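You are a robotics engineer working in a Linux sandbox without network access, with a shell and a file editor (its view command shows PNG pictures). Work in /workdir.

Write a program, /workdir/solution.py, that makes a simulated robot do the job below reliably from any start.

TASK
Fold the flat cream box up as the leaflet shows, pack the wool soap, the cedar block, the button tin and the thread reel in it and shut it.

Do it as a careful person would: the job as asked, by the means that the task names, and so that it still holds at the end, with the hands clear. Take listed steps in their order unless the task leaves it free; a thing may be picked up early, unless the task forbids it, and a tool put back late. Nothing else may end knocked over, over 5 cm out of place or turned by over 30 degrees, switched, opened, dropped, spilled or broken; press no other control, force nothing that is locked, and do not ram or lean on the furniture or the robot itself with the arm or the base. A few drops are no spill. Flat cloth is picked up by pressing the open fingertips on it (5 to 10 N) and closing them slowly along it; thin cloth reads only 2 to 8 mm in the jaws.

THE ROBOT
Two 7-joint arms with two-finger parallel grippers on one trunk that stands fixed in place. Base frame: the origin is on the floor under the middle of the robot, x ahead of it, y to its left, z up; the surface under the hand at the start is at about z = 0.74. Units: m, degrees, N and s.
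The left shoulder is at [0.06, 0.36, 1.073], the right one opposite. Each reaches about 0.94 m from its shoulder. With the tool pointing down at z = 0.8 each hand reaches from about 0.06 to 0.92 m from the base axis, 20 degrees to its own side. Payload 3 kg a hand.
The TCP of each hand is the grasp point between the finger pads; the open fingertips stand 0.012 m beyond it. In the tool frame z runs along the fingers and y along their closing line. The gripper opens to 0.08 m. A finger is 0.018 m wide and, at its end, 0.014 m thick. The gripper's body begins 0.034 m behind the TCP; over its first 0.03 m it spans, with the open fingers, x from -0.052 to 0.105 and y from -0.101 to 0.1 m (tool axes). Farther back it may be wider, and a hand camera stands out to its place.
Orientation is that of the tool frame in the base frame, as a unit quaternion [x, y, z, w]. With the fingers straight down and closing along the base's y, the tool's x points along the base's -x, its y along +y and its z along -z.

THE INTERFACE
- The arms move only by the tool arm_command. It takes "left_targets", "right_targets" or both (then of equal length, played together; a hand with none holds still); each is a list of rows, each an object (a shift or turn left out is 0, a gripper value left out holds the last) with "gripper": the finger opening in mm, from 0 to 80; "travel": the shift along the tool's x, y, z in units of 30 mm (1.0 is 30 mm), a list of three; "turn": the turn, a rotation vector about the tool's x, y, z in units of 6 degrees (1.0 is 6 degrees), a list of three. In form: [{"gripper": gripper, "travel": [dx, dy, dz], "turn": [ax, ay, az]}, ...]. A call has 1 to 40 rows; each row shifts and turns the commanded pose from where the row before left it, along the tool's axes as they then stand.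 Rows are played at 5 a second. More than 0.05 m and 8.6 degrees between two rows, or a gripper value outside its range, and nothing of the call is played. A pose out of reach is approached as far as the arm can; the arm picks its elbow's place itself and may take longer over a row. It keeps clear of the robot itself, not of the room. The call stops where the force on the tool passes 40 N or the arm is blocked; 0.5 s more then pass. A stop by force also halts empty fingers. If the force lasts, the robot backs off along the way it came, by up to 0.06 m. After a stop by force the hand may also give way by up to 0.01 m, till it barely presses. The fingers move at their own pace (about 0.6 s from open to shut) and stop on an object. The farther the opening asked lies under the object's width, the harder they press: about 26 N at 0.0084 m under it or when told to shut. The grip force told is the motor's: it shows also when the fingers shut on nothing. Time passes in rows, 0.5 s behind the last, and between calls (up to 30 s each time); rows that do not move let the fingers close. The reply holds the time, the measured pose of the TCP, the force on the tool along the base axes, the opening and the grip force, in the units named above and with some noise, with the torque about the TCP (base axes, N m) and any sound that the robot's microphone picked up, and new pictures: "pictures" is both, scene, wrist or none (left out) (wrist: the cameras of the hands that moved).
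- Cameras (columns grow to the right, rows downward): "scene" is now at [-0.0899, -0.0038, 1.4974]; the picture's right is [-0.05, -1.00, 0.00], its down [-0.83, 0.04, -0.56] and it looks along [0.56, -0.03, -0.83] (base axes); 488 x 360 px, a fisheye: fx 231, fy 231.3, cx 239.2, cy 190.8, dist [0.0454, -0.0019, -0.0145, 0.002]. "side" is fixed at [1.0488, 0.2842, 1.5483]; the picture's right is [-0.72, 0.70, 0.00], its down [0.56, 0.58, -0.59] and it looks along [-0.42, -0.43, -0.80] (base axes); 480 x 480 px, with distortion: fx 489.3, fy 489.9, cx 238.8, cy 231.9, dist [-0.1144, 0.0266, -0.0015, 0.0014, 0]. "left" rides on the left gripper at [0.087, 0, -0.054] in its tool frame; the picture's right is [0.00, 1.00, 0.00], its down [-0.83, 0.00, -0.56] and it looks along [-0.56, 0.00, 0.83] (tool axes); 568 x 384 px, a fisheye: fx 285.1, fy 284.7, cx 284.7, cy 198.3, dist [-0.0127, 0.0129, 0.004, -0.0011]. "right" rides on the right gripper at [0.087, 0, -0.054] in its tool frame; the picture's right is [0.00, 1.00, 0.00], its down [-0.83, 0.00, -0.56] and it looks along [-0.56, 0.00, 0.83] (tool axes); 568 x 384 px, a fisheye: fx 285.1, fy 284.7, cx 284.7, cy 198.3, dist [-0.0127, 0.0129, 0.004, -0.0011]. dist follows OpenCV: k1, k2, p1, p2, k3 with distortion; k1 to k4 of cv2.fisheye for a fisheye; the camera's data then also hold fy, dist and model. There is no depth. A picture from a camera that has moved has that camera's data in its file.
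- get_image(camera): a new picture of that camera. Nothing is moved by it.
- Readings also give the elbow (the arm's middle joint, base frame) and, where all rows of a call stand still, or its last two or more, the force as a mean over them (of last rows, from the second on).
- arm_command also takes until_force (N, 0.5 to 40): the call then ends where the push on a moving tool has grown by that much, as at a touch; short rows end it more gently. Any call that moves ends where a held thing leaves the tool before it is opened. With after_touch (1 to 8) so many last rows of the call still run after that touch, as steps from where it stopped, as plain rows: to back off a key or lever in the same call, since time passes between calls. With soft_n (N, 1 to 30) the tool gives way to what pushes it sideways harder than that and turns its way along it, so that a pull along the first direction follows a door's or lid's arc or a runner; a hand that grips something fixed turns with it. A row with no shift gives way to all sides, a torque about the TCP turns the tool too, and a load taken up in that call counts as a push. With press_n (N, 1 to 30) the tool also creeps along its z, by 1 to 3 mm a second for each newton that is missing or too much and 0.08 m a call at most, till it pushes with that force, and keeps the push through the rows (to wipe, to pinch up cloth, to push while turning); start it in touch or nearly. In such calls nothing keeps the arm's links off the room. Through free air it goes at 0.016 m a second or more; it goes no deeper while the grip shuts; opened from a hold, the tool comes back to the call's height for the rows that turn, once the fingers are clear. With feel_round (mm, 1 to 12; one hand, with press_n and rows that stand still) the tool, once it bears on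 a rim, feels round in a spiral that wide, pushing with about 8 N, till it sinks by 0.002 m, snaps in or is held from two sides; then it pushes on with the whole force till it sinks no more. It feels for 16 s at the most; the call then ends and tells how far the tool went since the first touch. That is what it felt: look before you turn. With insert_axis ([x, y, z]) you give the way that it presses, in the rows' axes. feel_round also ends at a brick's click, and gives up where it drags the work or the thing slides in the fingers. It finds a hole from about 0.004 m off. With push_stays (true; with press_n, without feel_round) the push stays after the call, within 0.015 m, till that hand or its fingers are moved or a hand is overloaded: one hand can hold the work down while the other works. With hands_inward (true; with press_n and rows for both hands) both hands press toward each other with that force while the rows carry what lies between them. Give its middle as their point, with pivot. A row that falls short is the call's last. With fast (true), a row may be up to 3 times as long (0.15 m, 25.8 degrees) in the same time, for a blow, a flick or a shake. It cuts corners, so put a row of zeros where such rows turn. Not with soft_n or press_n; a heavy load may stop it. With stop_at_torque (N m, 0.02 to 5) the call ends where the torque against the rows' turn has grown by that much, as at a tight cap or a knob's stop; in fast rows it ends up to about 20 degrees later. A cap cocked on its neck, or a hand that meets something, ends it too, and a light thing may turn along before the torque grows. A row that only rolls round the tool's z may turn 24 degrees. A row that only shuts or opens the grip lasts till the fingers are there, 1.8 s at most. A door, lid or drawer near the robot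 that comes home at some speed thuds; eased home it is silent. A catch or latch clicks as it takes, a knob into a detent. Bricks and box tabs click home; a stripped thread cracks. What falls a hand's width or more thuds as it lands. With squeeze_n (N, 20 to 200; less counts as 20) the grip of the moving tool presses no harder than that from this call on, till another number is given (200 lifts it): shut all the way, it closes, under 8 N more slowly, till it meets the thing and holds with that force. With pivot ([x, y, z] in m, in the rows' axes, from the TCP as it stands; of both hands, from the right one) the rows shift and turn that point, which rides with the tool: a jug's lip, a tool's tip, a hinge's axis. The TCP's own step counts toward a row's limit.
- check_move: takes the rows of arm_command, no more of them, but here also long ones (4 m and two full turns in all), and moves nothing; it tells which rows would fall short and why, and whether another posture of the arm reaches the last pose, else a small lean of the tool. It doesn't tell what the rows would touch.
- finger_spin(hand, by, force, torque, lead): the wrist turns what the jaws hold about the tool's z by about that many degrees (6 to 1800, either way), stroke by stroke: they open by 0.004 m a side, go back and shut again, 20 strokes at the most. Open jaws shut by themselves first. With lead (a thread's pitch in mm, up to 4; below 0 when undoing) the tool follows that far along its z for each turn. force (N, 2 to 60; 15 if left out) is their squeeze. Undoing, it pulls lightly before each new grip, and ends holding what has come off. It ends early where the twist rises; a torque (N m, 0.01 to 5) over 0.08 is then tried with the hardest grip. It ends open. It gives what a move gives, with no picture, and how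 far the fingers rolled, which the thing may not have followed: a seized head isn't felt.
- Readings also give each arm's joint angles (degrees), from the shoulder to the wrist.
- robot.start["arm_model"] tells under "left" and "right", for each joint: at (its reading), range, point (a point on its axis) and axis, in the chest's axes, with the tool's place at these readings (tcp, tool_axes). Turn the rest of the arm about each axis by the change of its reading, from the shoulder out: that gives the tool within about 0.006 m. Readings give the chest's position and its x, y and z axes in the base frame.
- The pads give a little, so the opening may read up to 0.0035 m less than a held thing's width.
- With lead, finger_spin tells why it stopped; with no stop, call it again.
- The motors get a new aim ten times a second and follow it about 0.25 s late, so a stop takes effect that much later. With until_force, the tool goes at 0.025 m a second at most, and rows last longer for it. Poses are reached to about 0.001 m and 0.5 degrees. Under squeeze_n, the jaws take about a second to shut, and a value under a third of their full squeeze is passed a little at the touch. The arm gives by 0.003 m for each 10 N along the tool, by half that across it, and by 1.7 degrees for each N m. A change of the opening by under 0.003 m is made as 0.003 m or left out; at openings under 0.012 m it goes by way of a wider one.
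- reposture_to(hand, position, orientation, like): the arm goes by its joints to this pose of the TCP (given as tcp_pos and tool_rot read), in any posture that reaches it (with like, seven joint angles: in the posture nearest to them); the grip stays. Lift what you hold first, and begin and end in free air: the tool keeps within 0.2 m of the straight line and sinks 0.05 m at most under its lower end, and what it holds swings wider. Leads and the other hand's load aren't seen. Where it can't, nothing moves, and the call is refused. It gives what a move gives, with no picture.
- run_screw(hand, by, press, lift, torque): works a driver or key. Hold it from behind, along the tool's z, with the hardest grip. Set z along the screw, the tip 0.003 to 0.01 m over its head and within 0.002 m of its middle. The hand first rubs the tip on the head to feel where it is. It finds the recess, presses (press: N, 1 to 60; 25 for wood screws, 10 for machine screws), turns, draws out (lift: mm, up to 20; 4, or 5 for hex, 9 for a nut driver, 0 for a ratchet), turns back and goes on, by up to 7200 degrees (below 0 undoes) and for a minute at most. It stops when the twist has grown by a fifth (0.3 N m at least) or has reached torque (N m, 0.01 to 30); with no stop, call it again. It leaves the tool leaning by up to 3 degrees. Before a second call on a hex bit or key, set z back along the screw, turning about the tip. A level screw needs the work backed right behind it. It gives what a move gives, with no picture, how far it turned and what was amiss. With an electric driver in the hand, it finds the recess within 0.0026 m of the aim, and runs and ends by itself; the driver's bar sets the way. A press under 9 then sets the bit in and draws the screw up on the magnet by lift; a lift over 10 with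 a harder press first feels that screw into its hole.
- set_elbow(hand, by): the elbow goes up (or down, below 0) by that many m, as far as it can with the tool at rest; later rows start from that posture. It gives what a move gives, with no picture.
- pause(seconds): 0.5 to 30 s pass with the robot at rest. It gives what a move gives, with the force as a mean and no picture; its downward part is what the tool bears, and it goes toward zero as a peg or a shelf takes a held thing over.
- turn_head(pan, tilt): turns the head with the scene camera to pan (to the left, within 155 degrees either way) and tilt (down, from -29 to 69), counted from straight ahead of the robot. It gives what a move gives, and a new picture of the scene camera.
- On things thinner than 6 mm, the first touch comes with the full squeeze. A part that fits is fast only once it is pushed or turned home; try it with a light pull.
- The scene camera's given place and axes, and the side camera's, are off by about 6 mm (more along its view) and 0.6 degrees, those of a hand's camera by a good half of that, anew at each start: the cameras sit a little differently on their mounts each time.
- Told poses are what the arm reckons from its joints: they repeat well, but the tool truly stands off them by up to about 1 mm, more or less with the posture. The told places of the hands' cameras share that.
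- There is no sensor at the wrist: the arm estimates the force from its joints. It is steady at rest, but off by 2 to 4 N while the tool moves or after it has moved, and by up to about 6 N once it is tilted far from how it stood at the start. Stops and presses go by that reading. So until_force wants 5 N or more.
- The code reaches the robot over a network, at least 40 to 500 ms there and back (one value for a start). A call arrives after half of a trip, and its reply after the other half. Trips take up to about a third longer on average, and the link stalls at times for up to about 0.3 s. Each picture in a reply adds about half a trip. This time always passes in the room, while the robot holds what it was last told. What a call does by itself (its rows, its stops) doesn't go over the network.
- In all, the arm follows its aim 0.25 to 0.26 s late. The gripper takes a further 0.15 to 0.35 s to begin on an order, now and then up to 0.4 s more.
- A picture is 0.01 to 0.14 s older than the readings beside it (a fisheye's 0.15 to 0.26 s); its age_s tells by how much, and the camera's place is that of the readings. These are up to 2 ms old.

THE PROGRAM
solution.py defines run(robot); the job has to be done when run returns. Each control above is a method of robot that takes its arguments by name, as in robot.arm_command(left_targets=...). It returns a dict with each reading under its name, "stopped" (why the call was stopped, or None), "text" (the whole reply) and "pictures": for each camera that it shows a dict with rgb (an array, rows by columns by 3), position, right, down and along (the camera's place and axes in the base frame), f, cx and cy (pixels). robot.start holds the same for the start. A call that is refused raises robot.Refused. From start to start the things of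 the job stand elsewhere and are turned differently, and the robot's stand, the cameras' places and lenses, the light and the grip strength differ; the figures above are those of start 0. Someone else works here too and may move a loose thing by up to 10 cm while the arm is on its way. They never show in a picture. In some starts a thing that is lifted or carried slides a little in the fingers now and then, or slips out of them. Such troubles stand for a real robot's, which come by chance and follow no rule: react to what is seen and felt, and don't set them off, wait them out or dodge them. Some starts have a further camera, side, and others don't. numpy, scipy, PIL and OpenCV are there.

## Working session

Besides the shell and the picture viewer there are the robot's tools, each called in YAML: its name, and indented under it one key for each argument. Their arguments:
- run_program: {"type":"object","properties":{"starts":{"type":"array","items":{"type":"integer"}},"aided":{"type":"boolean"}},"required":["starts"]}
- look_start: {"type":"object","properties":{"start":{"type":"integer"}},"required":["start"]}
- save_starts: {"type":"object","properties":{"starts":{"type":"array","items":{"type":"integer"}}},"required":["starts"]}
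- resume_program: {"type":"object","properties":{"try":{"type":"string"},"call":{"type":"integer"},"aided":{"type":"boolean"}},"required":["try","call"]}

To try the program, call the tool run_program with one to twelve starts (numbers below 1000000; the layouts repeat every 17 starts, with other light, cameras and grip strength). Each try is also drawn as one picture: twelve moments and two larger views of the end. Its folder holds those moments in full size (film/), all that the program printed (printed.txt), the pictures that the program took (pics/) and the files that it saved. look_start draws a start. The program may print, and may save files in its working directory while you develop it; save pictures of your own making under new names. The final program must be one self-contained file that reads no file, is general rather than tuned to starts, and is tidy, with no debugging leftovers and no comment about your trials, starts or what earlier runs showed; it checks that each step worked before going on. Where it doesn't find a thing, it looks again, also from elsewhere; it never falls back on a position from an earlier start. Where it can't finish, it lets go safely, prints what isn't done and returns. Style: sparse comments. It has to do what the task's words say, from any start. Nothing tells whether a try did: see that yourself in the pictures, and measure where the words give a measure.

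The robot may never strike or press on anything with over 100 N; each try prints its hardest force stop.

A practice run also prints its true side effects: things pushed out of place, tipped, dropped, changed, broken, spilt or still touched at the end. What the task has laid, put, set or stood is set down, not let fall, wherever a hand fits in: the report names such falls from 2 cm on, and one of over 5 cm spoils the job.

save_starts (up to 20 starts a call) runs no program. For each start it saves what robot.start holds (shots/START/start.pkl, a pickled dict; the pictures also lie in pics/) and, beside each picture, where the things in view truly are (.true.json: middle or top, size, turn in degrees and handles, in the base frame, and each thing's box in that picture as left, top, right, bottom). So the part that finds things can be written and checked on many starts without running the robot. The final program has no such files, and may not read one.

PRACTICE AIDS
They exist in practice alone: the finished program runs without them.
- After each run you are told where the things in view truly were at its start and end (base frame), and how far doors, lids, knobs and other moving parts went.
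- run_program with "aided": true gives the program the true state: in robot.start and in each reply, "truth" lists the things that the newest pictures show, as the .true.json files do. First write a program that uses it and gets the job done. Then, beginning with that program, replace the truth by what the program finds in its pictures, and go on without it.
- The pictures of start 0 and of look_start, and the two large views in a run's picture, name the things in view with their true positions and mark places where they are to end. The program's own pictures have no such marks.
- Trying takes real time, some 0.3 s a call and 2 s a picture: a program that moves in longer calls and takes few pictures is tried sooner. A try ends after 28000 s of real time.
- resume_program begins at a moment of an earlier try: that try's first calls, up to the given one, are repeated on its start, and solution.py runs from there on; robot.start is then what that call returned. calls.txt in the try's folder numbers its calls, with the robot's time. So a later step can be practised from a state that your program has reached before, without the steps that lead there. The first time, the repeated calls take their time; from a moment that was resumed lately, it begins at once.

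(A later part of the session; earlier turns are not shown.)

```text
wool soap: stopped in row 1 (right hand): the held thing left the tool; the commanded pose is now the measured one

start 151: the program ran to its end; ended at 1279 s after 619 calls; force stops 0; side effects: none; picture: runs/147_start151/film.png
truly, at the start (base frame, m): flat cream box middle [0.684, 0.075, 0.741], turned 160.0 degrees; wool soap middle [0.853, -0.043, 0.749], turned 25.0 degrees; flat cream box inside top [0.683, 0.074, 0.743], turned 160.0 degrees; cedar block middle [0.878, 0.155, 0.749], turned -126.0 degrees; button tin middle [0.482, 0.121, 0.749], turned -70.0 degrees; thread reel middle [0.478, -0.025, 0.75], turned 47.0 degrees; flat cream box lid flap middle [0.601, -0.154, 0.741], turned to 0.0 degrees (shut 90.0, open 0.0); flat cream box right lid wing middle [0.54, -0.053, 0.741], turned to 0.0 degrees (shut 90.0, open 0.0); box leaflet middle [0.641, -0.35, 0.873], turned 168.0 degrees; flat cream box lid middle [0.627, -0.082, 0.741], turned to -0.0 degrees (shut 90.0, open 0.0); flat cream box right front ear middle [0.619, 0.192, 0.741], turned to -0.0 degrees (shut 90.0, open 0.0); flat cream box right back ear middle [0.56, 0.029, 0.741], turned to 0.0 degrees (shut 90.0, open 0.0); flat cream box right side middle [0.589, 0.11, 0.741], turned to 0.0 degrees (shut 90.0, open 0.0); flat cream box left lid wing middle [0.712, -0.115, 0.741], turned to 0.0 degrees (shut 90.0, open 0.0); flat cream box back wall middle [0.655, -0.006, 0.741], turned to -0.0 degrees (shut 90.0, open 0.0); flat cream box front wall middle [0.713, 0.156, 0.741], turned to -0.0 degrees (shut 90.0, open 0.0)
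truly, at the end (base frame, m): flat cream box middle [0.582, 0.168, 0.741], turned 179.0 degrees; wool soap middle [0.546, 0.176, 0.752], turned -1.0 degrees; flat cream box inside top [0.582, 0.167, 0.743], turned 179.0 degrees; cedar block middle [0.618, 0.178, 0.752], turned 178.0 degrees; button tin middle [0.612, 0.133, 0.752], turned -161.0 degrees; thread reel middle [0.549, 0.132, 0.753], turned 15.0 degrees; box leaflet middle [0.641, -0.35, 0.873], turned 168.0 degrees; flat cream box wall top middle [0.584, 0.232, 0.781], turned to 80.8 degrees (shut 90.0, open 0.0); flat cream box lid flap middle [0.584, 0.224, 0.766], turned to 86.3 degrees (shut 90.0, open 0.0); flat cream box front wall middle [0.584, 0.235, 0.761], turned to 89.3 degrees (shut 90.0, open 0.0); flat cream box inner wall middle [0.584, 0.228, 0.762], turned to 98.0 degrees (shut 90.0, open 0.0); flat cream box left front ear middle [0.642, 0.23, 0.761], turned to 89.5 degrees (shut 90.0, open 0.0); flat cream box right front ear middle [0.527, 0.233, 0.76], turned to 89.5 degrees (shut 90.0, open 0.0); flat cream box lid middle [0.582, 0.161, 0.781], turned to 92.8 degrees (shut 90.0, open 0.0); flat cream box left lid wing middle [0.657, 0.162, 0.767], turned to 97.9 degrees (shut 90.0, open 0.0); flat cream box left side middle [0.664, 0.166, 0.761], turned to 88.9 degrees (shut 90.0, open 0.0)
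truly, parts that move: flat cream box lid flap turns from 90 (shut) to 0 (open) degrees: 0 at the start, 0 to 108.4 on the way, 86.3 at the end; flat cream box right lid wing turns from 90 (shut) to 0 (open) degrees: 0 at the start, 0 to 157.6 on the way, 93.7 at the end; flat cream box lid turns from 90 (shut) to 0 (open) degrees: -0 at the start, -0.1 to 92.8 on the way, 92.8 at the end; flat cream box right front ear turns from 90 (shut) to 0 (open) degrees: -0 at the start, -54.6 to 159.6 on the way, 89.5 at the end; flat cream box right back ear turns from 90 (shut) to 0 (open) degrees: 0 at the start, -54.6 to 153 on the way, 89.3 at the end; flat cream box right side turns from 90 (shut) to 0 (open) degrees: 0 at the start, 0 to 153.2 on the way, 91 at the end; flat cream box left lid wing turns from 90 (shut) to 0 (open) degrees: 0 at the start, 0 to 165 on the way, 97.9 at the end; flat cream box back wall turns from 90 (shut) to 0 (open) degrees: -0 at the start, -0.1 to 90.6 on the way, 86.7 at the end

start 991: the program ran to its end; ended at 928 s after 588 calls; force stops 1, the hardest at 40 N; side effects: none; picture: runs/147_start991/film.png
truly, at the start (base frame, m): flat cream box middle [0.611, 0.008, 0.741], turned 154.0 degrees; wool soap middle [0.883, 0.084, 0.749], turned 78.0 degrees; flat cream box inside top [0.61, 0.006, 0.743], turned 154.0 degrees; cedar block middle [0.776, -0.058, 0.749], turned 86.0 degrees; button tin middle [0.377, -0.031, 0.749], turned -28.0 degrees; thread reel middle [0.403, 0.071, 0.75], turned -82.0 degrees; flat cream box right front ear middle [0.558, 0.131, 0.741], turned to -0.0 degrees (shut 90.0, open 0.0); flat cream box lid flap middle [0.504, -0.211, 0.741], turned to 0.0 degrees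 (shut 90.0, open 0.0); flat cream box lid middle [0.537, -0.143, 0.741], turned to -0.0 degrees (shut 90.0, open 0.0); flat cream box right side middle [0.52, 0.052, 0.741], turned to 0.0 degrees (shut 90.0, open 0.0); flat cream box right lid wing middle [0.454, -0.105, 0.741], turned to 0.0 degrees (shut 90.0, open 0.0); flat cream box inner wall middle [0.668, 0.126, 0.741], turned to 0.0 degrees (shut 90.0, open 0.0); flat cream box wall top middle [0.659, 0.106, 0.741], turned to -0.0 degrees (shut 90.0, open 0.0); flat cream box front wall middle [0.649, 0.085, 0.741], turned to -0.0 degrees (shut 90.0, open 0.0); flat cream box left lid wing middle [0.618, -0.185, 0.741], turned to 0.0 degrees (shut 90.0, open 0.0); flat cream box back wall middle [0.573, -0.07, 0.741], turned to -0.0 degrees (shut 90.0, open 0.0)
truly, at the end (base frame, m): flat cream box middle [0.582, 0.055, 0.741], turned 178.0 degrees; wool soap middle [0.546, 0.065, 0.752], turned 178.0 degrees; flat cream box inside top [0.582, 0.054, 0.743], turned 178.0 degrees; cedar block middle [0.618, 0.066, 0.752], turned 178.0 degrees; button tin middle [0.612, 0.022, 0.752], turned -117.0 degrees; thread reel middle [0.549, 0.022, 0.753], turned -84.0 degrees; box leaflet middle [0.647, -0.451, 0.873], turned -179.0 degrees; flat cream box wall top middle [0.585, 0.119, 0.781], turned to 81.4 degrees (shut 90.0, open 0.0); flat cream box front wall middle [0.585, 0.122, 0.761], turned to 89.3 degrees (shut 90.0, open 0.0); flat cream box inner wall middle [0.584, 0.115, 0.762], turned to 97.4 degrees (shut 90.0, open 0.0); flat cream box lid flap middle [0.584, 0.111, 0.765], turned to 85.9 degrees (shut 90.0, open 0.0); flat cream box left front ear middle [0.642, 0.117, 0.761], turned to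 89.5 degrees (shut 90.0, open 0.0); flat cream box right front ear middle [0.527, 0.121, 0.761], turned to 89.5 degrees (shut 90.0, open 0.0); flat cream box lid middle [0.582, 0.048, 0.78], turned to 93.3 degrees (shut 90.0, open 0.0)
truly, parts that move: flat cream box right front ear turns from 90 (shut) to 0 (open) degrees: -0 at the start, -49.5 to 156 on the way, 89.5 at the end; flat cream box lid flap turns from 90 (shut) to 0 (open) degrees: 0 at the start, 0 to 108.7 on the way, 85.9 at the end; flat cream box lid turns from 90 (shut) to 0 (open) degrees: -0 at the start, -0 to 93.3 on the way, 93.3 at the end; flat cream box right side turns from 90 (shut) to 0 (open) degrees: 0 at the start, 0 to 151.7 on the way, 90 at the end; flat cream box right lid wing turns from 90 (shut) to 0 (open) degrees: 0 at the start, 0 to 157.8 on the way, 93.5 at the end; flat cream box inner wall turns from 90 (shut) to 0 (open) degrees: 0 at the start, 0 to 99.3 on the way, 97.4 at the end; flat cream box wall top turns from 90 (shut) to 0 (open) degrees: -0 at the start, -0 to 98.5 on the way, 81.4 at the end; flat cream box front wall turns from 90 (shut) to 0 (open) degrees: -0 at the start, -0 to 90.8 on the way, 89.3 at the end
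wool soap: stopped in row 5 (left hand): the held thing left the tool; the commanded pose is now the measured one

start 992: the program ran to its end; ended at 945 s after 553 calls; force stops 1, the hardest at 40 N; side effects: none; picture: runs/147_start992/film.png
truly, at the start (base frame, m): flat cream box middle [0.642, 0.014, 0.741], turned 157.0 degrees; wool soap middle [0.834, 0.102, 0.749], turned 171.0 degrees; flat cream box inside top [0.641, 0.012, 0.743], turned 157.0 degrees; cedar block middle [0.825, -0.099, 0.749], turned 134.0 degrees; button tin middle [0.393, 0.032, 0.749], turned 109.0 degrees; thread reel middle [0.484, 0.082, 0.75], turned 93.0 degrees; box leaflet middle [0.616, -0.431, 0.873], turned -165.0 degrees; flat cream box lid flap middle [0.547, -0.211, 0.741], turned to 0.0 degrees (shut 90.0, open 0.0); flat cream box left lid wing middle [0.66, -0.178, 0.741], turned to 0.0 degrees (shut 90.0, open 0.0); flat cream box lid middle [0.577, -0.141, 0.741], turned to -0.0 degrees (shut 90.0, open 0.0); flat cream box left back ear middle [0.702, -0.105, 0.741], turned to 0.0 degrees (shut 90.0, open 0.0); flat cream box right lid wing middle [0.492, -0.107, 0.741], turned to 0.0 degrees (shut 90.0, open 0.0); flat cream box back wall middle [0.609, -0.066, 0.741], turned to -0.0 degrees (shut 90.0, open 0.0); flat cream box right front ear middle [0.583, 0.133, 0.741], turned to -0.0 degrees (shut 90.0, open 0.0); flat cream box inner wall middle [0.693, 0.135, 0.741], turned to 0.0 degrees (shut 90.0, open 0.0); flat cream box wall top middle [0.685, 0.114, 0.741], turned to -0.0 degrees (shut 90.0, open 0.0)
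truly, at the end (base frame, m): flat cream box middle [0.588, 0.055, 0.741], turned -180.0 degrees; wool soap middle [0.551, 0.062, 0.752], turned -179.0 degrees; flat cream box inside top [0.588, 0.054, 0.743], turned -180.0 degrees; cedar block middle [0.624, 0.066, 0.752], turned -179.0 degrees; button tin middle [0.621, 0.023, 0.752], turned 109.0 degrees; thread reel middle [0.557, 0.02, 0.753], turned 94.0 degrees; box leaflet middle [0.616, -0.431, 0.873], turned -165.0 degrees; flat cream box wall top middle [0.588, 0.119, 0.781], turned to 81.7 degrees (shut 90.0, open 0.0); flat cream box front wall middle [0.588, 0.122, 0.761], turned to 89.3 degrees (shut 90.0, open 0.0); flat cream box inner wall middle [0.588, 0.115, 0.762], turned to 97.2 degrees (shut 90.0, open 0.0); flat cream box lid flap middle [0.588, 0.111, 0.765], turned to 85.9 degrees (shut 90.0, open 0.0); flat cream box left front ear middle [0.645, 0.119, 0.761], turned to 89.5 degrees (shut 90.0, open 0.0); flat cream box right front ear middle [0.53, 0.119, 0.761], turned to 89.5 degrees (shut 90.0, open 0.0); flat cream box lid middle [0.588, 0.048, 0.78], turned to 93.3 degrees (shut 90.0, open 0.0)
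truly, parts that move: flat cream box lid flap turns from 90 (shut) to 0 (open) degrees: 0 at the start, 0 to 102 on the way, 85.9 at the end; flat cream box left lid wing turns from 90 (shut) to 0 (open) degrees: 0 at the start, 0 to 162.8 on the way, 96.3 at the end; flat cream box lid turns from 90 (shut) to 0 (open) degrees: -0 at the start, -0 to 93.3 on the way, 93.3 at the end; flat cream box left back ear turns from 90 (shut) to 0 (open) degrees: 0 at the start, -27.9 to 157 on the way, 89.3 at the end; flat cream box right lid wing turns from 90 (shut) to 0 (open) degrees: 0 at the start, 0 to 163.1 on the way, 96.6 at the end; flat cream box back wall turns from 90 (shut) to 0 (open) degrees: -0 at the start, -0.1 to 90.6 on the way, 86.7 at the end; flat cream box right front ear turns from 90 (shut) to 0 (open) degrees: -0 at the start, -47 to 158.1 on the way, 89.5 at the end; flat cream box inner wall turns from 90 (shut) to 0 (open) degrees: 0 at the start, 0 to 101.8 on the way, 97.2 at the end
folding the right wing: stopped in row 10 (right hand): the force on the tool passed its limit at 40 N (the readings are from after the stop); the commanded pose is now the measured one

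start 995: the program ran to its end; ended at 937 s after 564 calls; force stops 0; side effects: none; picture: runs/147_start995/film.png
truly, at the start (base frame, m): flat cream box middle [0.631, -0.127, 0.741], turned 159.0 degrees; wool soap middle [0.77, -0.28, 0.749], turned 99.0 degrees; flat cream box inside top [0.631, -0.128, 0.743], turned 159.0 degrees; cedar block middle [0.855, -0.137, 0.749], turned 16.0 degrees; button tin middle [0.407, -0.063, 0.749], turned 78.0 degrees; thread reel middle [0.393, -0.203, 0.75], turned 90.0 degrees; box leaflet middle [0.619, -0.488, 0.873], turned -172.0 degrees; flat cream box lid flap middle [0.545, -0.355, 0.741], turned to 0.0 degrees (shut 90.0, open 0.0); flat cream box right lid wing middle [0.486, -0.253, 0.741], turned to 0.0 degrees (shut 90.0, open 0.0); flat cream box inner wall middle [0.678, -0.003, 0.741], turned to 0.0 degrees (shut 90.0, open 0.0); flat cream box right front ear middle [0.568, -0.009, 0.741], turned to -0.0 degrees (shut 90.0, open 0.0); flat cream box wall top middle [0.67, -0.024, 0.741], turned to -0.0 degrees (shut 90.0, open 0.0); flat cream box lid middle [0.572, -0.283, 0.741], turned to -0.0 degrees (shut 90.0, open 0.0); flat cream box front wall middle [0.662, -0.046, 0.741], turned to -0.0 degrees (shut 90.0, open 0.0); flat cream box right back ear middle [0.507, -0.171, 0.741], turned to 0.0 degrees (shut 90.0, open 0.0); flat cream box left lid wing middle [0.657, -0.318, 0.741], turned to 0.0 degrees (shut 90.0, open 0.0)
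truly, at the end (base frame, m): flat cream box middle [0.585, 0.014, 0.741], turned 179.0 degrees; wool soap middle [0.55, 0.022, 0.752], turned 179.0 degrees; flat cream box inside top [0.585, 0.013, 0.743], turned 179.0 degrees; cedar block middle [0.621, 0.025, 0.752], turned -1.0 degrees; button tin middle [0.615, -0.02, 0.752], turned 77.0 degrees; thread reel middle [0.552, -0.02, 0.753], turned 90.0 degrees; box leaflet middle [0.619, -0.488, 0.873], turned -172.0 degrees; flat cream box wall top middle [0.586, 0.078, 0.781], turned to 80.9 degrees (shut 90.0, open 0.0); flat cream box front wall middle [0.586, 0.081, 0.761], turned to 89.3 degrees (shut 90.0, open 0.0); flat cream box lid flap middle [0.586, 0.07, 0.766], turned to 86.3 degrees (shut 90.0, open 0.0); flat cream box inner wall middle [0.586, 0.074, 0.762], turned to 98.0 degrees (shut 90.0, open 0.0); flat cream box left front ear middle [0.644, 0.077, 0.761], turned to 89.5 degrees (shut 90.0, open 0.0); flat cream box right front ear middle [0.529, 0.078, 0.761], turned to 89.5 degrees (shut 90.0, open 0.0)
truly, parts that move: flat cream box lid flap turns from 90 (shut) to 0 (open) degrees: 0 at the start, 0 to 107.4 on the way, 86.3 at the end; flat cream box right lid wing turns from 90 (shut) to 0 (open) degrees: 0 at the start, 0 to 159.2 on the way, 94.4 at the end; flat cream box inner wall turns from 90 (shut) to 0 (open) degrees: 0 at the start, 0 to 109.2 on the way, 98 at the end; flat cream box right front ear turns from 90 (shut) to 0 (open) degrees: -0 at the start, -49.6 to 159.5 on the way, 89.5 at the end; flat cream box wall top turns from 90 (shut) to 0 (open) degrees: -0 at the start, -0 to 98.5 on the way, 80.9 at the end; flat cream box lid turns from 90 (shut) to 0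 (open) degrees: -0 at the start, -0 to 92.8 on the way, 92.8 at the end; flat cream box front wall turns from 90 (shut) to 0 (open) degrees: -0 at the start, -0 to 90.8 on the way, 89.3 at the end; flat cream box right back ear turns from 90 (shut) to 0 (open) degrees: 0 at the start, -49.6 to 157.5 on the way, 89.3 at the end

start 996: the program ran to its end; ended at 976 s after 583 calls; force stops 0; side effects: none; picture: runs/147_start996/film.png
truly, at the start (base frame, m): flat cream box middle [0.627, -0.09, 0.741], turned 164.0 degrees; wool soap middle [0.857, -0.115, 0.749], turned 164.0 degrees; flat cream box inside top [0.626, -0.092, 0.743], turned 164.0 degrees; cedar block middle [0.802, 0.028, 0.749], turned 41.0 degrees; button tin middle [0.401, -0.046, 0.749], turned 71.0 degrees; thread reel middle [0.447, -0.124, 0.75], turned -50.0 degrees; flat cream box right front ear middle [0.554, 0.022, 0.741], turned to -0.0 degrees (shut 90.0, open 0.0); flat cream box lid flap middle [0.56, -0.325, 0.741], turned to 0.0 degrees (shut 90.0, open 0.0); flat cream box lid middle [0.581, -0.251, 0.741], turned to -0.0 degrees (shut 90.0, open 0.0); flat cream box right lid wing middle [0.492, -0.228, 0.741], turned to 0.0 degrees (shut 90.0, open 0.0); flat cream box back wall middle [0.603, -0.173, 0.741], turned to -0.0 degrees (shut 90.0, open 0.0); flat cream box left lid wing middle [0.668, -0.278, 0.741], turned to 0.0 degrees (shut 90.0, open 0.0); flat cream box inner wall middle [0.663, 0.036, 0.741], turned to 0.0 degrees (shut 90.0, open 0.0); flat cream box wall top middle [0.657, 0.015, 0.741], turned to -0.0 degrees (shut 90.0, open 0.0); flat cream box right back ear middle [0.506, -0.145, 0.741], turned to 0.0 degrees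 (shut 90.0, open 0.0); flat cream box front wall middle [0.65, -0.007, 0.741], turned to -0.0 degrees (shut 90.0, open 0.0)
truly, at the end (base frame, m): flat cream box middle [0.58, 0.014, 0.741], turned -180.0 degrees; wool soap middle [0.545, 0.022, 0.752], turned -179.0 degrees; flat cream box inside top [0.58, 0.012, 0.743], turned -180.0 degrees; cedar block middle [0.617, 0.026, 0.752], turned 0.0 degrees; button tin middle [0.612, -0.019, 0.752], turned 102.0 degrees; thread reel middle [0.549, -0.022, 0.753], turned 10.0 degrees; box leaflet middle [0.654, -0.546, 0.873], turned -171.0 degrees; flat cream box wall top middle [0.58, 0.078, 0.781], turned to 80.5 degrees (shut 90.0, open 0.0); flat cream box front wall middle [0.58, 0.081, 0.761], turned to 89.3 degrees (shut 90.0, open 0.0); flat cream box left front ear middle [0.637, 0.078, 0.761], turned to 89.5 degrees (shut 90.0, open 0.0); flat cream box inner wall middle [0.58, 0.074, 0.762], turned to 98.3 degrees (shut 90.0, open 0.0); flat cream box lid flap middle [0.58, 0.069, 0.765], turned to 85.7 degrees (shut 90.0, open 0.0); flat cream box right front ear middle [0.522, 0.077, 0.761], turned to 89.5 degrees (shut 90.0, open 0.0)
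truly, parts that move: flat cream box right front ear turns from 90 (shut) to 0 (open) degrees: -0 at the start, -34.5 to 159.1 on the way, 89.5 at the end; flat cream box lid flap turns from 90 (shut) to 0 (open) degrees: 0 at the start, 0 to 97.9 on the way, 85.7 at the end; flat cream box lid turns from 90 (shut) to 0 (open) degrees: -0 at the start, -0 to 93.5 on the way, 93.5 at the end; flat cream box right lid wing turns from 90 (shut) to 0 (open) degrees: 0 at the start, 0 to 159.2 on the way, 92 at the end; flat cream box back wall turns from 90 (shut) to 0 (open) degrees: -0 at the start, -0.1 to 90.6 on the way, 86.7 at the end; flat cream box left lid wing turns from 90 (shut) to 0 (open) degrees: 0 at the start, 0 to 160.3 on the way, 92.1 at the end; flat cream box inner wall turns from 90 (shut) to 0 (open) degrees: 0 at the start, 0 to 101.9 on the way, 98.3 at the end; flat cream box wall top turns from 90 (shut) to 0 (open) degrees: -0 at the start, -0 to 98.6 on the way, 80.5 at the end

start 997: the program ran to its end; ended at 1209 s after 664 calls; force stops 3, the hardest at 40 N; side effects: none; picture: runs/147_start997/film.png
truly, at the start (base frame, m): flat cream box middle [0.568, -0.014, 0.741], turned -156.0 degrees; wool soap middle [0.827, -0.049, 0.749], turned -120.0 degrees; flat cream box inside top [0.569, -0.016, 0.743], turned -156.0 degrees; cedar block middle [0.77, 0.067, 0.749], turned -134.0 degrees; button tin middle [0.406, -0.09, 0.749], turned -109.0 degrees; thread reel middle [0.355, -0.213, 0.75], turned -114.0 degrees; box leaflet middle [0.56, -0.425, 0.873], turned 179.0 degrees; flat cream box left front ear middle [0.626, 0.106, 0.741], turned to -0.0 degrees (shut 90.0, open 0.0); flat cream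 box inner wall middle [0.515, 0.106, 0.741], turned to 0.0 degrees (shut 90.0, open 0.0); flat cream box wall top middle [0.524, 0.086, 0.741], turned to -0.0 degrees (shut 90.0, open 0.0); flat cream box right lid wing middle [0.552, -0.207, 0.741], turned to 0.0 degrees (shut 90.0, open 0.0); flat cream box front wall middle [0.534, 0.065, 0.741], turned to -0.0 degrees (shut 90.0, open 0.0); flat cream box left side middle [0.661, 0.026, 0.741], turned to 0.0 degrees (shut 90.0, open 0.0); flat cream box lid flap middle [0.666, -0.238, 0.741], turned to 0.0 degrees (shut 90.0, open 0.0); flat cream box right back ear middle [0.51, -0.133, 0.741], turned to 0.0 degrees (shut 90.0, open 0.0); flat cream box lid middle [0.635, -0.168, 0.741], turned to -0.0 degrees (shut 90.0, open 0.0)
truly, at the end (base frame, m): flat cream box middle [0.573, 0.073, 0.741], turned -178.0 degrees; wool soap middle [0.537, 0.079, 0.752], turned -178.0 degrees; flat cream box inside top [0.573, 0.071, 0.743], turned -178.0 degrees; cedar block middle [0.609, 0.084, 0.752], turned -178.0 degrees; button tin middle [0.606, 0.04, 0.752], turned -163.0 degrees; thread reel middle [0.543, 0.036, 0.753], turned -113.0 degrees; box leaflet middle [0.56, -0.425, 0.873], turned 179.0 degrees; flat cream box wall top middle [0.571, 0.136, 0.781], turned to 82.1 degrees (shut 90.0, open 0.0); flat cream box front wall middle [0.571, 0.139, 0.761], turned to 89.3 degrees (shut 90.0, open 0.0); flat cream box left front ear middle [0.629, 0.138, 0.761], turned to 89.5 degrees (shut 90.0, open 0.0); flat cream box lid flap middle [0.572, 0.128, 0.766], turned to 86.3 degrees (shut 90.0, open 0.0); flat cream box inner wall middle [0.572, 0.132, 0.762], turned to 96.8 degrees (shut 90.0, open 0.0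); flat cream box right front ear middle [0.514, 0.134, 0.761], turned to 89.5 degrees (shut 90.0, open 0.0); flat cream box lid middle [0.574, 0.065, 0.781], turned to 92.8 degrees (shut 90.0, open 0.0); flat cream box left lid wing middle [0.649, 0.07, 0.767], turned to 97.0 degrees (shut 90.0, open 0.0); flat cream box left side middle [0.655, 0.075, 0.761], turned to 88.9 degrees (shut 90.0, open 0.0)
truly, parts that move: flat cream box left front ear turns from 90 (shut) to 0 (open) degrees: -0 at the start, -27.9 to 155.4 on the way, 89.5 at the end; flat cream box inner wall turns from 90 (shut) to 0 (open) degrees: 0 at the start, 0 to 103.2 on the way, 96.8 at the end; flat cream box wall top turns from 90 (shut) to 0 (open) degrees: -0 at the start, -0 to 98.7 on the way, 82.1 at the end; flat cream box right lid wing turns from 90 (shut) to 0 (open) degrees: 0 at the start, 0 to 160.2 on the way, 94.9 at the end; flat cream box front wall turns from 90 (shut) to 0 (open) degrees: -0 at the start, -0 to 90.7 on the way, 89.3 at the end; flat cream box left side turns from 90 (shut) to 0 (open) degrees: 0 at the start, 0 to 146.3 on the way, 88.9 at the end; flat cream box lid flap turns from 90 (shut) to 0 (open) degrees: 0 at the start, 0 to 104 on the way, 86.3 at the end; flat cream box right back ear turns from 90 (shut) to 0 (open) degrees: 0 at the start, -51.8 to 155.8 on the way, 89.3 at the end
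sliding the blank: stopped in row 4 (right hand): the force on the tool passed its limit at 40 N (the readings are from after the stop); the commanded pose is now the measured one
folding the right wing: stopped in row 10 (right hand): the force on the tool passed its limit at 40 N (the readings are from after the stop); the commanded pose is now the measured one
shutting the lid: stopped in row 6 (left hand): the force on the tool passed its limit at 40 N (the readings are from after the stop); the commanded pose is now the measured one
```

```bash
cd /workdir; ls runs | tail -15; ls runs/147_start135; cat runs/147_start135/printed.txt; wc -l new/p*.py solution.py
```

```text
144_start112
145_start0
146_start7
147_start121
147_start122
147_start123
147_start132
147_start135
147_start140
147_start151
147_start991
147_start992
147_start995
147_start996
147_start997
calls.txt
film
film.png
pics
printed.txt
solution.py
folding the right wing: stopped in row 10 (right hand): the force on the tool passed its limit at 40 N (the readings are from after the stop); the commanded pose is now the measured one
shutting the lid: the rim is not under the fingers
shutting the lid: stopped in row 3 (right hand): the force on the tool passed its limit at 40 N (the readings are from after the stop); the commanded pose is now the measured one
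shutting the lid: stopped in row 3 (right hand): the force on the tool passed its limit at 40 N (the readings are from after the stop); the commanded pose is now the measured one
Stopped: shutting the lid did not work. Not done: shutting the lid.
    84 new/p0_math.py
   233 new/p1_arms.py
   130 new/p2_model.py
   191 new/p3_eyes.py
   268 new/p4_find.py
   216 new/p5_bench.py
   277 new/p6_move.py
   320 new/p7_fold.py
   236 new/p8_shut.py
  1955 solution.py
  3910 total
```

View /workdir/runs/147_start135/film.png

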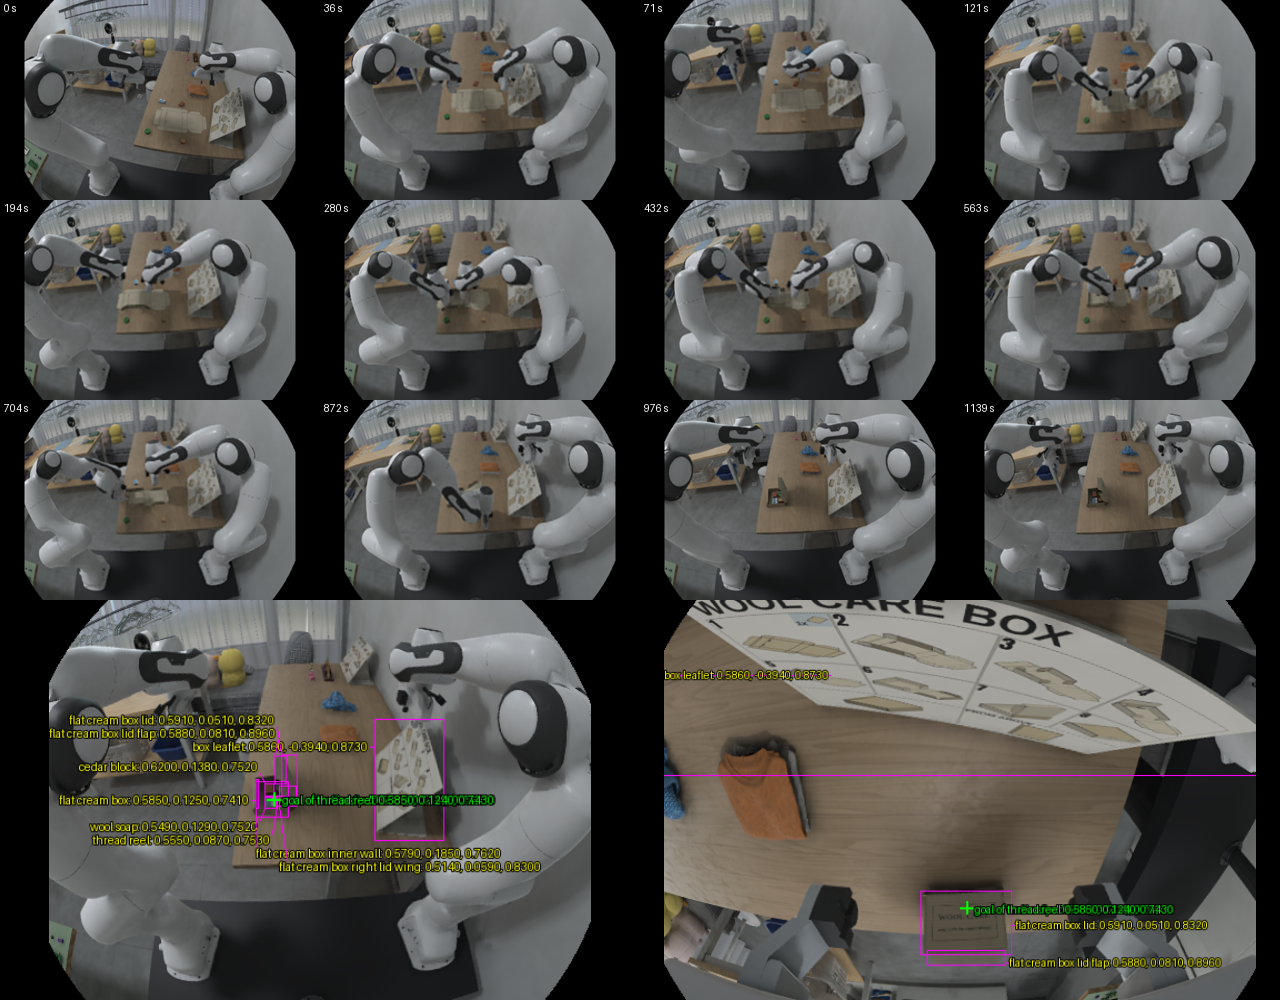

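```bash
cd /workdir/new; cat p0_math.py p1_arms.py p2_model.py
```

```text
"""Folds the flat mailer box, packs four things into it and shuts it.

Lengths are in mm and angles in degrees. A pose is (position, rotation matrix).
The box frame lies under the middle of the box's floor, with y toward the lid.
"""
import collections
import contextlib
import functools
import itertools
import re

import cv2
import numpy as np
from scipy.optimize import differential_evolution
from scipy.spatial.transform import Rotation

X, Y, Z = np.eye(3)
HANDS = ('left', 'right')
OUTWARD = {'left': Y, 'right': -Y}


class Failed(Exception):
    """A step did not work; it may be tried again."""


class OutOfReach(Failed):
    pass


class Lost(Exception):
    """A thing is nowhere to be seen, so the job cannot be finished."""


@contextlib.contextmanager
def supposing(owner, **values):
    before = {name: getattr(owner, name) for name in values}
    vars(owner).update(values)
    try:
        yield
    finally:
        vars(owner).update(before)


def vec(*parts):
    return np.array(parts, float)


def unit(v):
    return np.asarray(v, float) / np.linalg.norm(v)


def cs(deg):
    return vec(np.cos(np.radians(deg)), np.sin(np.radians(deg)))


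def wrap(deg, period=360):
    return (deg + period / 2) % period - period / 2


def rot(axis, deg):
    return cv2.Rodrigues(unit(axis) * np.radians(deg))[0]


def lean(toward, deg):
    return rot(np.cross(Z, toward), deg)


def upright(camera):
    """Tool axes with the fingers down and the hand's camera on the given side."""
    return np.column_stack([unit(camera), np.cross(-Z, unit(camera)), -Z])


def up(pose, height):
    return pose[0] + height * Z, pose[1]


def line(a, b, step, swing=8):
    """Poses from a to b, at most step mm and swing degrees apart; b may bring an opening."""
    turn = Rotation.from_matrix(a[1].T @ b[1]).as_rotvec()
    n = max(1, int(np.ceil(max(np.linalg.norm(b[0] - a[0]) / step, np.degrees(np.linalg.norm(turn)) / swing))))
    return [(a[0] + (b[0] - a[0]) * k / n, a[1] @ cv2.Rodrigues(turn * k / n)[0]) + (tuple(b[2:]) if k == 1 else ())
            for k in range(1, n + 1)]


# ---------------------------------------------------------------- arms

TIP = 12.0
FINGER = 12.8
UPPER_ARM, FOREARM, BALL = 327, 393, 20
JOINT_STIFFNESS = vec(4500, 4500, 3500, 3500, 2000, 2000, 2000)
CAMERA_PLACE = vec(87, 0, -54)
SHOULDER = {h: vec(60, 0, 1073) + 360 * OUTWARD[h] for h in HANDS}
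IDLE = {h: (vec(600, 0, 1100) + 350 * OUTWARD[h], upright(OUTWARD[h])) for h in HANDS}
IDLE_JOINTS = vec(-6, -3, 7, 117, 0, 66, -89)
ELBOW_ROOM = {'left': 110, 'right': 12}  # beyond the shoulder; on the right are the leaflet and a wall


def hand_blocks(opening):
    """The hand as blocks in its tool frame: (block, axis, low or high)."""
    a = opening / 2
    return vec((-9, 9, a, a + 12, -6, 12), (-10.5, 10.5, a + 4, a + 26, -34, -6),
               (-9, 9, -a - 12, -a, -6, 12), (-10.5, 10.5, -a - 26, -a - 4, -34, -6),
               (-21, 21, -100, 100, -55, -34), (-31, 31, -104, 104, -100, -55), (-52, -28, -17, 17, -83, -45),
               (-42, 42, -42, 42, -290, -107), (-30, 30, -95, 95, -160, -107),
               (25, 75, -6, 6, -95, -68), (66, 109, -17, 17, -92, -50)).reshape(-1, 3, 2)


def hand_points(opening, finger_step=12):
    grids = [np.meshgrid(*[np.linspace(lo, hi, max(2, int((hi - lo) / (finger_step if k < 4 else 12)) + 1)) for lo, hi in block])
             for k, block in enumerate(hand_blocks(opening))]
    return np.vstack([np.stack(grid, -1).reshape(-1, 3) for grid in grids])


def hand_gap(a, b):
    """Distance between two hands, each given as (position, rotation, opening)."""
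    gaps = []
    for one, other in ((a, b), (b, a)):
        points = (hand_points(one[2]) @ one[1].T + one[0] - other[0]) @ other[1]
        blocks = hand_blocks(other[2])
        d = np.maximum(blocks[None, :, :, 0] - points[:, None], points[:, None] - blocks[None, :, :, 1])
        gaps.append((np.linalg.norm(np.maximum(d, 0), axis=2) + np.minimum(d.max(2), 0)).min())
    return min(gaps)


def wrist_of(h, pose):
    """The top of the hand's axis, and the wrist joint beside it."""
    along = pose[1][:, 2]
    top = pose[0] - 207 * along
    arm = SHOULDER[h] - top
    return top, top + 88 * unit(arm - arm @ along * along)


def forearm_balls(h, pose):
    """Centres of balls that line the underside of the wrist, the forearm and the raised elbow."""
    top, wrist = wrist_of(h, pose)
    span, back = np.linalg.norm(SHOULDER[h] - wrist), unit(SHOULDER[h] - wrist)
    inward, along = unit(np.cross(Z, back)) * OUTWARD[h][1], (FOREARM ** 2 - UPPER_ARM ** 2 + span ** 2) / (2 * span)
    elbow = wrist + along * back + np.sqrt(max(FOREARM ** 2 - along ** 2, 0)) * Z
    forearm = [wrist + s * (back + 0.25 * Z) for s in range(-25, 130, 25)]
    return ([middle + aside * inward - 40 * Z for aside in range(-65, 66, 26) for middle in [top] + forearm]
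            + [middle + 103 * inward - 30 * Z for middle in forearm[:5]] + [elbow - 100 * inward - 67 * Z])


def leeway(poses):
    """How much room the arms have at these poses: short of their reach, and clear of each other."""
    wrists = {h: wrist_of(h, pose) for h, pose in poses.items()}
    room = []
    for h, (top, wrist) in wrists.items():
        room.append(712 - np.linalg.norm(SHOULDER[h] - wrist))
        for other in set(poses) - {h}:
            arm, apart = (SHOULDER[h] - top)[:2], (wrists[other][0] - top)[:2]
            room.append(np.linalg.norm(apart - np.clip(apart @ arm / (arm @ arm), 0, 1) * arm) - 160)
    return min(room)


def stretch(places):
    """The level distance from the nearer shoulder."""
    return np.minimum(*[np.linalg.norm((places - SHOULDER[h])[..., :2], axis=-1) for h in HANDS])


def bearing(h, R):
    """How far the hand is turned from having its camera outward, away from the robot being negative."""
    camera = R[:, 0]
    return np.degrees(np.arctan2(-camera[0], OUTWARD[h] @ camera))


class Arms:
    """Plays paths of base-frame poses and keeps track of what was commanded."""

    def __init__(self, robot):
        self.robot = robot
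        self.reply, self.clicks = robot.start, 0
        self.model = robot.start['arm_model']
        self.aim = {h: self.pose(h) for h in HANDS}

    def pose(self, h):
        return (1000 * vec(*self.reply[h + '_tcp_pos']), Rotation.from_quat(self.reply[h + '_tool_rot']).as_matrix())

    def opening(self, h):
        return 1000 * self.reply[h + '_opening']

    def force(self, h):
        return vec(*self.reply[h + '_force'])

    def elbow(self, h):
        return 1000 * vec(*self.reply[h + '_elbow']) - SHOULDER[h]

    def lag(self, h):
        return self.pose(h)[0] - self.aim[h][0]

    def rows(self, h, poses):
        (p, R), rows = self.aim[h], []
        for q, Q, *opening in poses:
            rows.append({'travel': (R.T @ (q - p) / 30).tolist(),
                         'turn': (np.degrees(Rotation.from_matrix(R.T @ Q).as_rotvec()) / 6).tolist()})
            if opening:
                rows[-1]['gripper'] = float(np.clip(opening[0], 0, 80))
            p, R = q, Q
        return rows

    def path(self, h, way, step=40, start=None):
        """Rows through the way's poses; wide turns go round by the side that the wrist allows."""
        poses, a = [], start or self.aim[h]
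        for b in way:
            turns = bearing(h, a[1]), bearing(h, b[1])
            if np.ptp(turns) > 150:
                middle = (a[0] + b[0]) / 2, upright(rot(Z, np.mean(turns) * OUTWARD[h][1]) @ OUTWARD[h])
                poses += line(a, middle, step)
                a = middle
            poses += line(a, b, step)
            a = b
        return poses

    def paired(self, paths):
        """The paths at one length, and that length, provided that the hands keep clear of each other."""
        n = max(map(len, paths.values()))
        paths = {h: poses + [poses[-1][:2]] * (n - len(poses)) for h, poses in paths.items()}
        opening = {h: self.opening(h) for h in HANDS}
        for i in range(n):
            now = {h: paths[h][i] if h in paths else self.pose(h) for h in HANDS}
            opening.update({h: now[h][2] for h in HANDS if len(now[h]) > 2})
            if (n - 1 - i) % 2 == 0 and np.linalg.norm(now['left'][0] - now['right'][0]) < 260:
                if hand_gap(*[now[h][:2] + (opening[h],) for h in HANDS]) < -1:
                    raise Failed('the hands would meet')
        return paths, n

    def play(self, paths, carrying=False, **options):
        """Plays both hands' rows together; tells whether it ended at a touch."""
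        (paths, n), done = self.paired(paths), 0
        while done < n:
            part = {h: poses[done:done + 40] for h, poses in paths.items()}
            self.reply = self.robot.arm_command(**{h + '_targets': self.rows(h, part[h]) for h in part}, **options)
            self.clicks += self.reply['text'].count('click')
            stop = self.reply['stopped']
            if not stop and 'out of reach' not in self.reply['text']:
                self.aim.update({h: part[h][-1][:2] for h in part})
                done += 40
                continue
            self.aim.update({h: self.pose(h) for h in (HANDS if stop else part)})
            if not stop:
                raise OutOfReach('a pose is out of reach')
            if 'until_force' in options:
                return True
            row = re.search(r'row (\d+)', stop)
            if carrying or not row or 'held thing' not in stop:
                raise Failed(stop)
            done += int(row.group(1))
            if done < n:
                rest = {h: line(self.aim[h], poses[done], 10) + poses[done + 1:] for h, poses in paths.items()}
                return self.play(rest, **options)
        return False

    def go(self, h, *way, step=40, grip=None, **options):
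        poses = self.path(h, way, step)
        if grip is not None:
            poses[0] = poses[0][:2] + (grip,)
        return self.play({h: poses}, **options)

    def both(self, ways, step=40, **options):
        return self.play({h: self.path(h, way, step) for h, way in ways.items()}, **options)

    def glide(self, ways, step=40):
        """Goes through free air in short legs, and between them raises an elbow that has swung out too far."""
        paths, n = self.paired({h: self.path(h, way, step) for h, way in ways.items()})
        leaning = max(np.linalg.norm(poses[-1][1][:, 2] - self.aim[h][1][:, 2]) for h, poses in paths.items())
        for leg in np.array_split(range(n), min(n, int(max(n / 5, np.degrees(leaning) / 8)) + 1)):
            with contextlib.suppress(OutOfReach) if leg[-1] < n - 1 else contextlib.nullcontext():
                self.both({h: [poses[k] for k in leg] for h, poses in paths.items()}, 1.1 * step)
            for h in paths:
                if self.elbow(h) @ OUTWARD[h] > ELBOW_ROOM[h] or h == 'right' and self.elbow(h)[2] < 110:
                    self.reply = self.robot.set_elbow(hand=h, by=0.05)
        self.aim.update({h: (self.pose(h)[0], self.aim[h][1]) for h in paths})  # drops what adds up over many rows

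    def wait(self, seconds):
        self.reply = self.robot.pause(seconds=seconds)

    def jacobian(self, h):
        model, R, t, axes, points = self.model[h], np.eye(3), np.zeros(3), [], []
        for axis, point, turn in zip(model['axis'], model['point'], vec(*self.reply[h + '_joint angles']) - model['at']):
            axes.append(R @ axis)
            points.append(R @ point + t)
            S = rot(axes[-1], turn)
            R, t = S @ R, S @ (t - points[-1]) + points[-1]
        tcp = R @ model['tcp'] + t
        return np.array([np.r_[np.cross(a, tcp - p), a] for a, p in zip(axes, points)]).T

    def reposture(self, h, pose, like):
        with contextlib.suppress(self.robot.Refused):
            self.reply = self.robot.reposture_to(hand=h, position=(pose[0] / 1000).tolist(), like=like.tolist(),
                                                 orientation=Rotation.from_matrix(pose[1]).as_quat().tolist())
            self.aim[h] = self.pose(h) if self.reply['stopped'] else pose

    def unwind_wrists(self):
        """A wrist that has been straight may come out of it bent over backward, where it soon meets its stops."""
        for h in HANDS:
            roll, bend = self.reply[h + '_joint angles'][4:6]
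            if abs(roll) > 130 or bend < 0:
                self.reposture(h, IDLE[h], IDLE_JOINTS)

    def spread_elbows(self):
        """Sets the elbows a little outward, which turns the bulky wrists away from each other."""
        for h, out in OUTWARD.items():
            along, elbow, J = unit(wrist_of(h, self.pose(h))[1] - SHOULDER[h]), self.elbow(h), self.jacobian(h)
            aside, idle = unit(np.cross(Z, along)) * out[1], np.linalg.svd(J)[2][-1]
            shift = np.clip(ELBOW_ROOM[h] - 40 - elbow @ (out - aside), 0, 55) - elbow @ aside
            if abs(shift) > 22:
                rate = np.radians(np.cross(J[3:, :3] @ idle[:3], elbow)) @ aside
                self.reposture(h, self.aim[h], self.reply[h + '_joint angles'] + idle * np.clip(shift / rate, -50, 50))

    def loaded(self, h, pose, force):
        """The pose to command so that the tool stands at pose while force acts on it."""
        (p, R), J = pose[:2], self.jacobian(h)
        give = J @ (J[:3].T @ force / JOINT_STIFFNESS)
        flex = R @ (vec(0.15, 0.15, 0.3) * (R.T @ force))
        return (p - 1000 * give[:3] - flex, cv2.Rodrigues(-give[3:])[0] @ R) + tuple(pose[2:])


# ---------------------------------------------------------------- the box

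CARD = 3.0
SIDE_X, SIDE_HEIGHT, EAR_Y = 81.4, 38.1, 63.2
FRONT_Y, FRONT_HEIGHT, RIM_WIDTH, INNER_HEIGHT = -66.6, 38.9, 6.9, 37.1
BACK_Y, BACK_HEIGHT, LID_LENGTH, FLAP_HEIGHT = 66.6, 39.0, 122.9, 30.7
WING_X, WING_HEIGHT = 76.9, 30.1
LID_Y = BACK_Y + BACK_HEIGHT
FLAP_Y = LID_Y + LID_LENGTH
RIM_Y = FRONT_Y - FRONT_HEIGHT
INNER_Y = RIM_Y - RIM_WIDTH
SIDES = {1: 'right', -1: 'left'}
TRAY = {'front wall': 89.3, 'rim': 82, 'inner wall': 97, 'right front ear': 89.5, 'left front ear': 89.5}


class Panel:
    """A convex piece of the flat blank, hinged to its parent at a distance along out."""

    def __init__(self, name, parent, out, distance, outline):
        self.name, self.parent, self.out = name, parent, out
        self.hinge, self.axis = distance * out + CARD / 2 * Z, np.cross(out, Z)
        corners = np.c_[np.array(outline, float), np.zeros(len(outline))]
        self.corners = corners if np.cross(corners[1] - corners[0], corners[2] - corners[1])[2] > 0 else corners[::-1]
        self.edges = list(zip(self.corners, np.roll(self.corners, -1, 0)))
        self.normals = np.array([unit(np.cross(b - a, Z)) for a, b in self.edges] + [Z, -Z])
        self.limits = np.r_[(self.normals[:-2] * self.corners).sum(1), CARD, 0]

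    def joins(self, point):
        return abs((point - self.hinge) @ self.out) < 0.01 and (self.normals @ point < self.limits + 1).all()


def make_panels():
    def whole(*half):
        return list(half) + [(-x, y) for x, y in half[::-1]]

    panels = [Panel('floor', None, Y, 0, whole((SIDE_X, FRONT_Y), (SIDE_X, BACK_Y))),
              Panel('front wall', 'floor', -Y, -FRONT_Y, whole((82.3, FRONT_Y), (82.3, RIM_Y))),
              Panel('rim', 'front wall', -Y, -RIM_Y, whole((78.3, RIM_Y), (78.3, INNER_Y))),
              Panel('inner wall', 'rim', -Y, -INNER_Y, whole((78.3, INNER_Y), (75, INNER_Y - INNER_HEIGHT))),
              Panel('back wall', 'floor', Y, BACK_Y, whole((81, BACK_Y), (81, LID_Y))),
              Panel('lid', 'back wall', Y, LID_Y, whole((WING_X, LID_Y), (WING_X, FLAP_Y))),
              Panel('flap', 'lid', Y, FLAP_Y, whole((71.7, FLAP_Y), (60, FLAP_Y + FLAP_HEIGHT)))]
    top, tip, edge = SIDE_X + SIDE_HEIGHT, WING_X + WING_HEIGHT, INNER_Y - INNER_HEIGHT
    for s, side in SIDES.items():
        panels.append(Panel(side + ' tab', 'inner wall', -Y, -edge,
                            vec((26.5, edge), (28.5, edge - 3), (60, edge - 3), (62, edge)) * (s, 1)))
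        panels.append(Panel(side + ' side', 'floor', s * X, SIDE_X,
                            vec((SIDE_X, -EAR_Y), (top, -EAR_Y), (top, EAR_Y), (SIDE_X, EAR_Y)) * (s, 1)))
        for e, end, y in ((1, ' back', 110.7), (-1, ' front', 113.8)):
            panels.append(Panel(side + end + ' ear', side + ' side', e * Y, EAR_Y,
                                vec((84, EAR_Y), (117.5, EAR_Y), (117.5, y - 20), (107.5, y), (84, y)) * (s, e)))
        panels.append(Panel(side + ' wing', 'lid', s * X, WING_X,
                            vec((WING_X, 112), (90, 117.5), (100, 129.5), (tip, 146), (tip, 210.5), (WING_X, 222)) * (s, 1)))
    return panels


PANELS = make_panels()
NAMES = [panel.name for panel in PANELS]


def edge_samples():
    """Rows of point, direction out of the panel, face normal, panel number, and whether it is a crease."""
    rows = []
    for k, panel in enumerate(PANELS[1:], 1):
        for (a, b), out in zip(panel.edges, panel.normals):
            crease = panel.joins((a + b) / 2)
            n = int(np.linalg.norm(b - a) / 5)
            for t in (np.arange(n) + 1) / (n + 1):
                point = a + t * (b - a)
                if any(child.parent == panel.name and child.joins(point) for child in PANELS):
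                    continue
                rows.append(np.r_[point + 1.4 * crease * out, out, -Z, k, crease])
                if not crease:
                    rows.append(np.r_[point + CARD * Z, out, Z, k, 0])
    return np.array(rows)


def carries(parent, name):
    return name is not None and (name == parent or carries(parent, PANELS[NAMES.index(name)].parent))


EDGES = edge_samples()
EDGE_PANEL = EDGES[:, 9].astype(int)
CARRIED = {name: np.array([carries(name, other) for other in NAMES]) for name in NAMES}


class Box:
    """Where the box stands and how far each crease is folded."""

    def __init__(self, origin, yaw, angles=None):
        self.origin, self.yaw = vec(*origin), yaw
        self.angles = dict(angles or dict.fromkeys(NAMES[1:], 0.0))

    def but(self, shift=0, turn=0, angles=()):
        return Box(self.origin + shift, self.yaw + turn, {**self.angles, **dict(angles)})

    @property
    def axes(self):
        return rot(Z, self.yaw)

    def world(self, points):
        return self.origin + np.asarray(points, float) @ self.axes.T

    def local(self, points):
        return (points - self.origin) @ self.axes

    def pose(self, point, R, tool_point=TIP * Z):
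        """The tool's pose with a point of it at a place, all given in the box frame."""
        return self.world(point - R @ tool_point), self.axes @ R

    def frames(self):
        frames = {'floor': (self.axes, self.origin)}
        for panel in PANELS[1:]:
            (R, t), S = frames[panel.parent], rot(panel.axis, self.angles[panel.name])
            frames[panel.name] = R @ S, t + R @ (panel.hinge - S @ panel.hinge)
        return [frames[name] for name in NAMES]

    def corners(self):
        return [panel.corners @ R.T + t for panel, (R, t) in zip(PANELS, self.frames())]

    def solids(self):
        return [(panel.normals @ R.T, panel.limits + panel.normals @ R.T @ t - 0.6)
                for panel, (R, t) in zip(PANELS, self.frames())]

    def edges(self):
        R, t = (np.array(part)[EDGE_PANEL] for part in zip(*self.frames()))
        point, out, face = (np.einsum('nij,nj->ni', R, EDGES[:, k:k + 3]) for k in (0, 3, 6))
        return point + t, out, face
```

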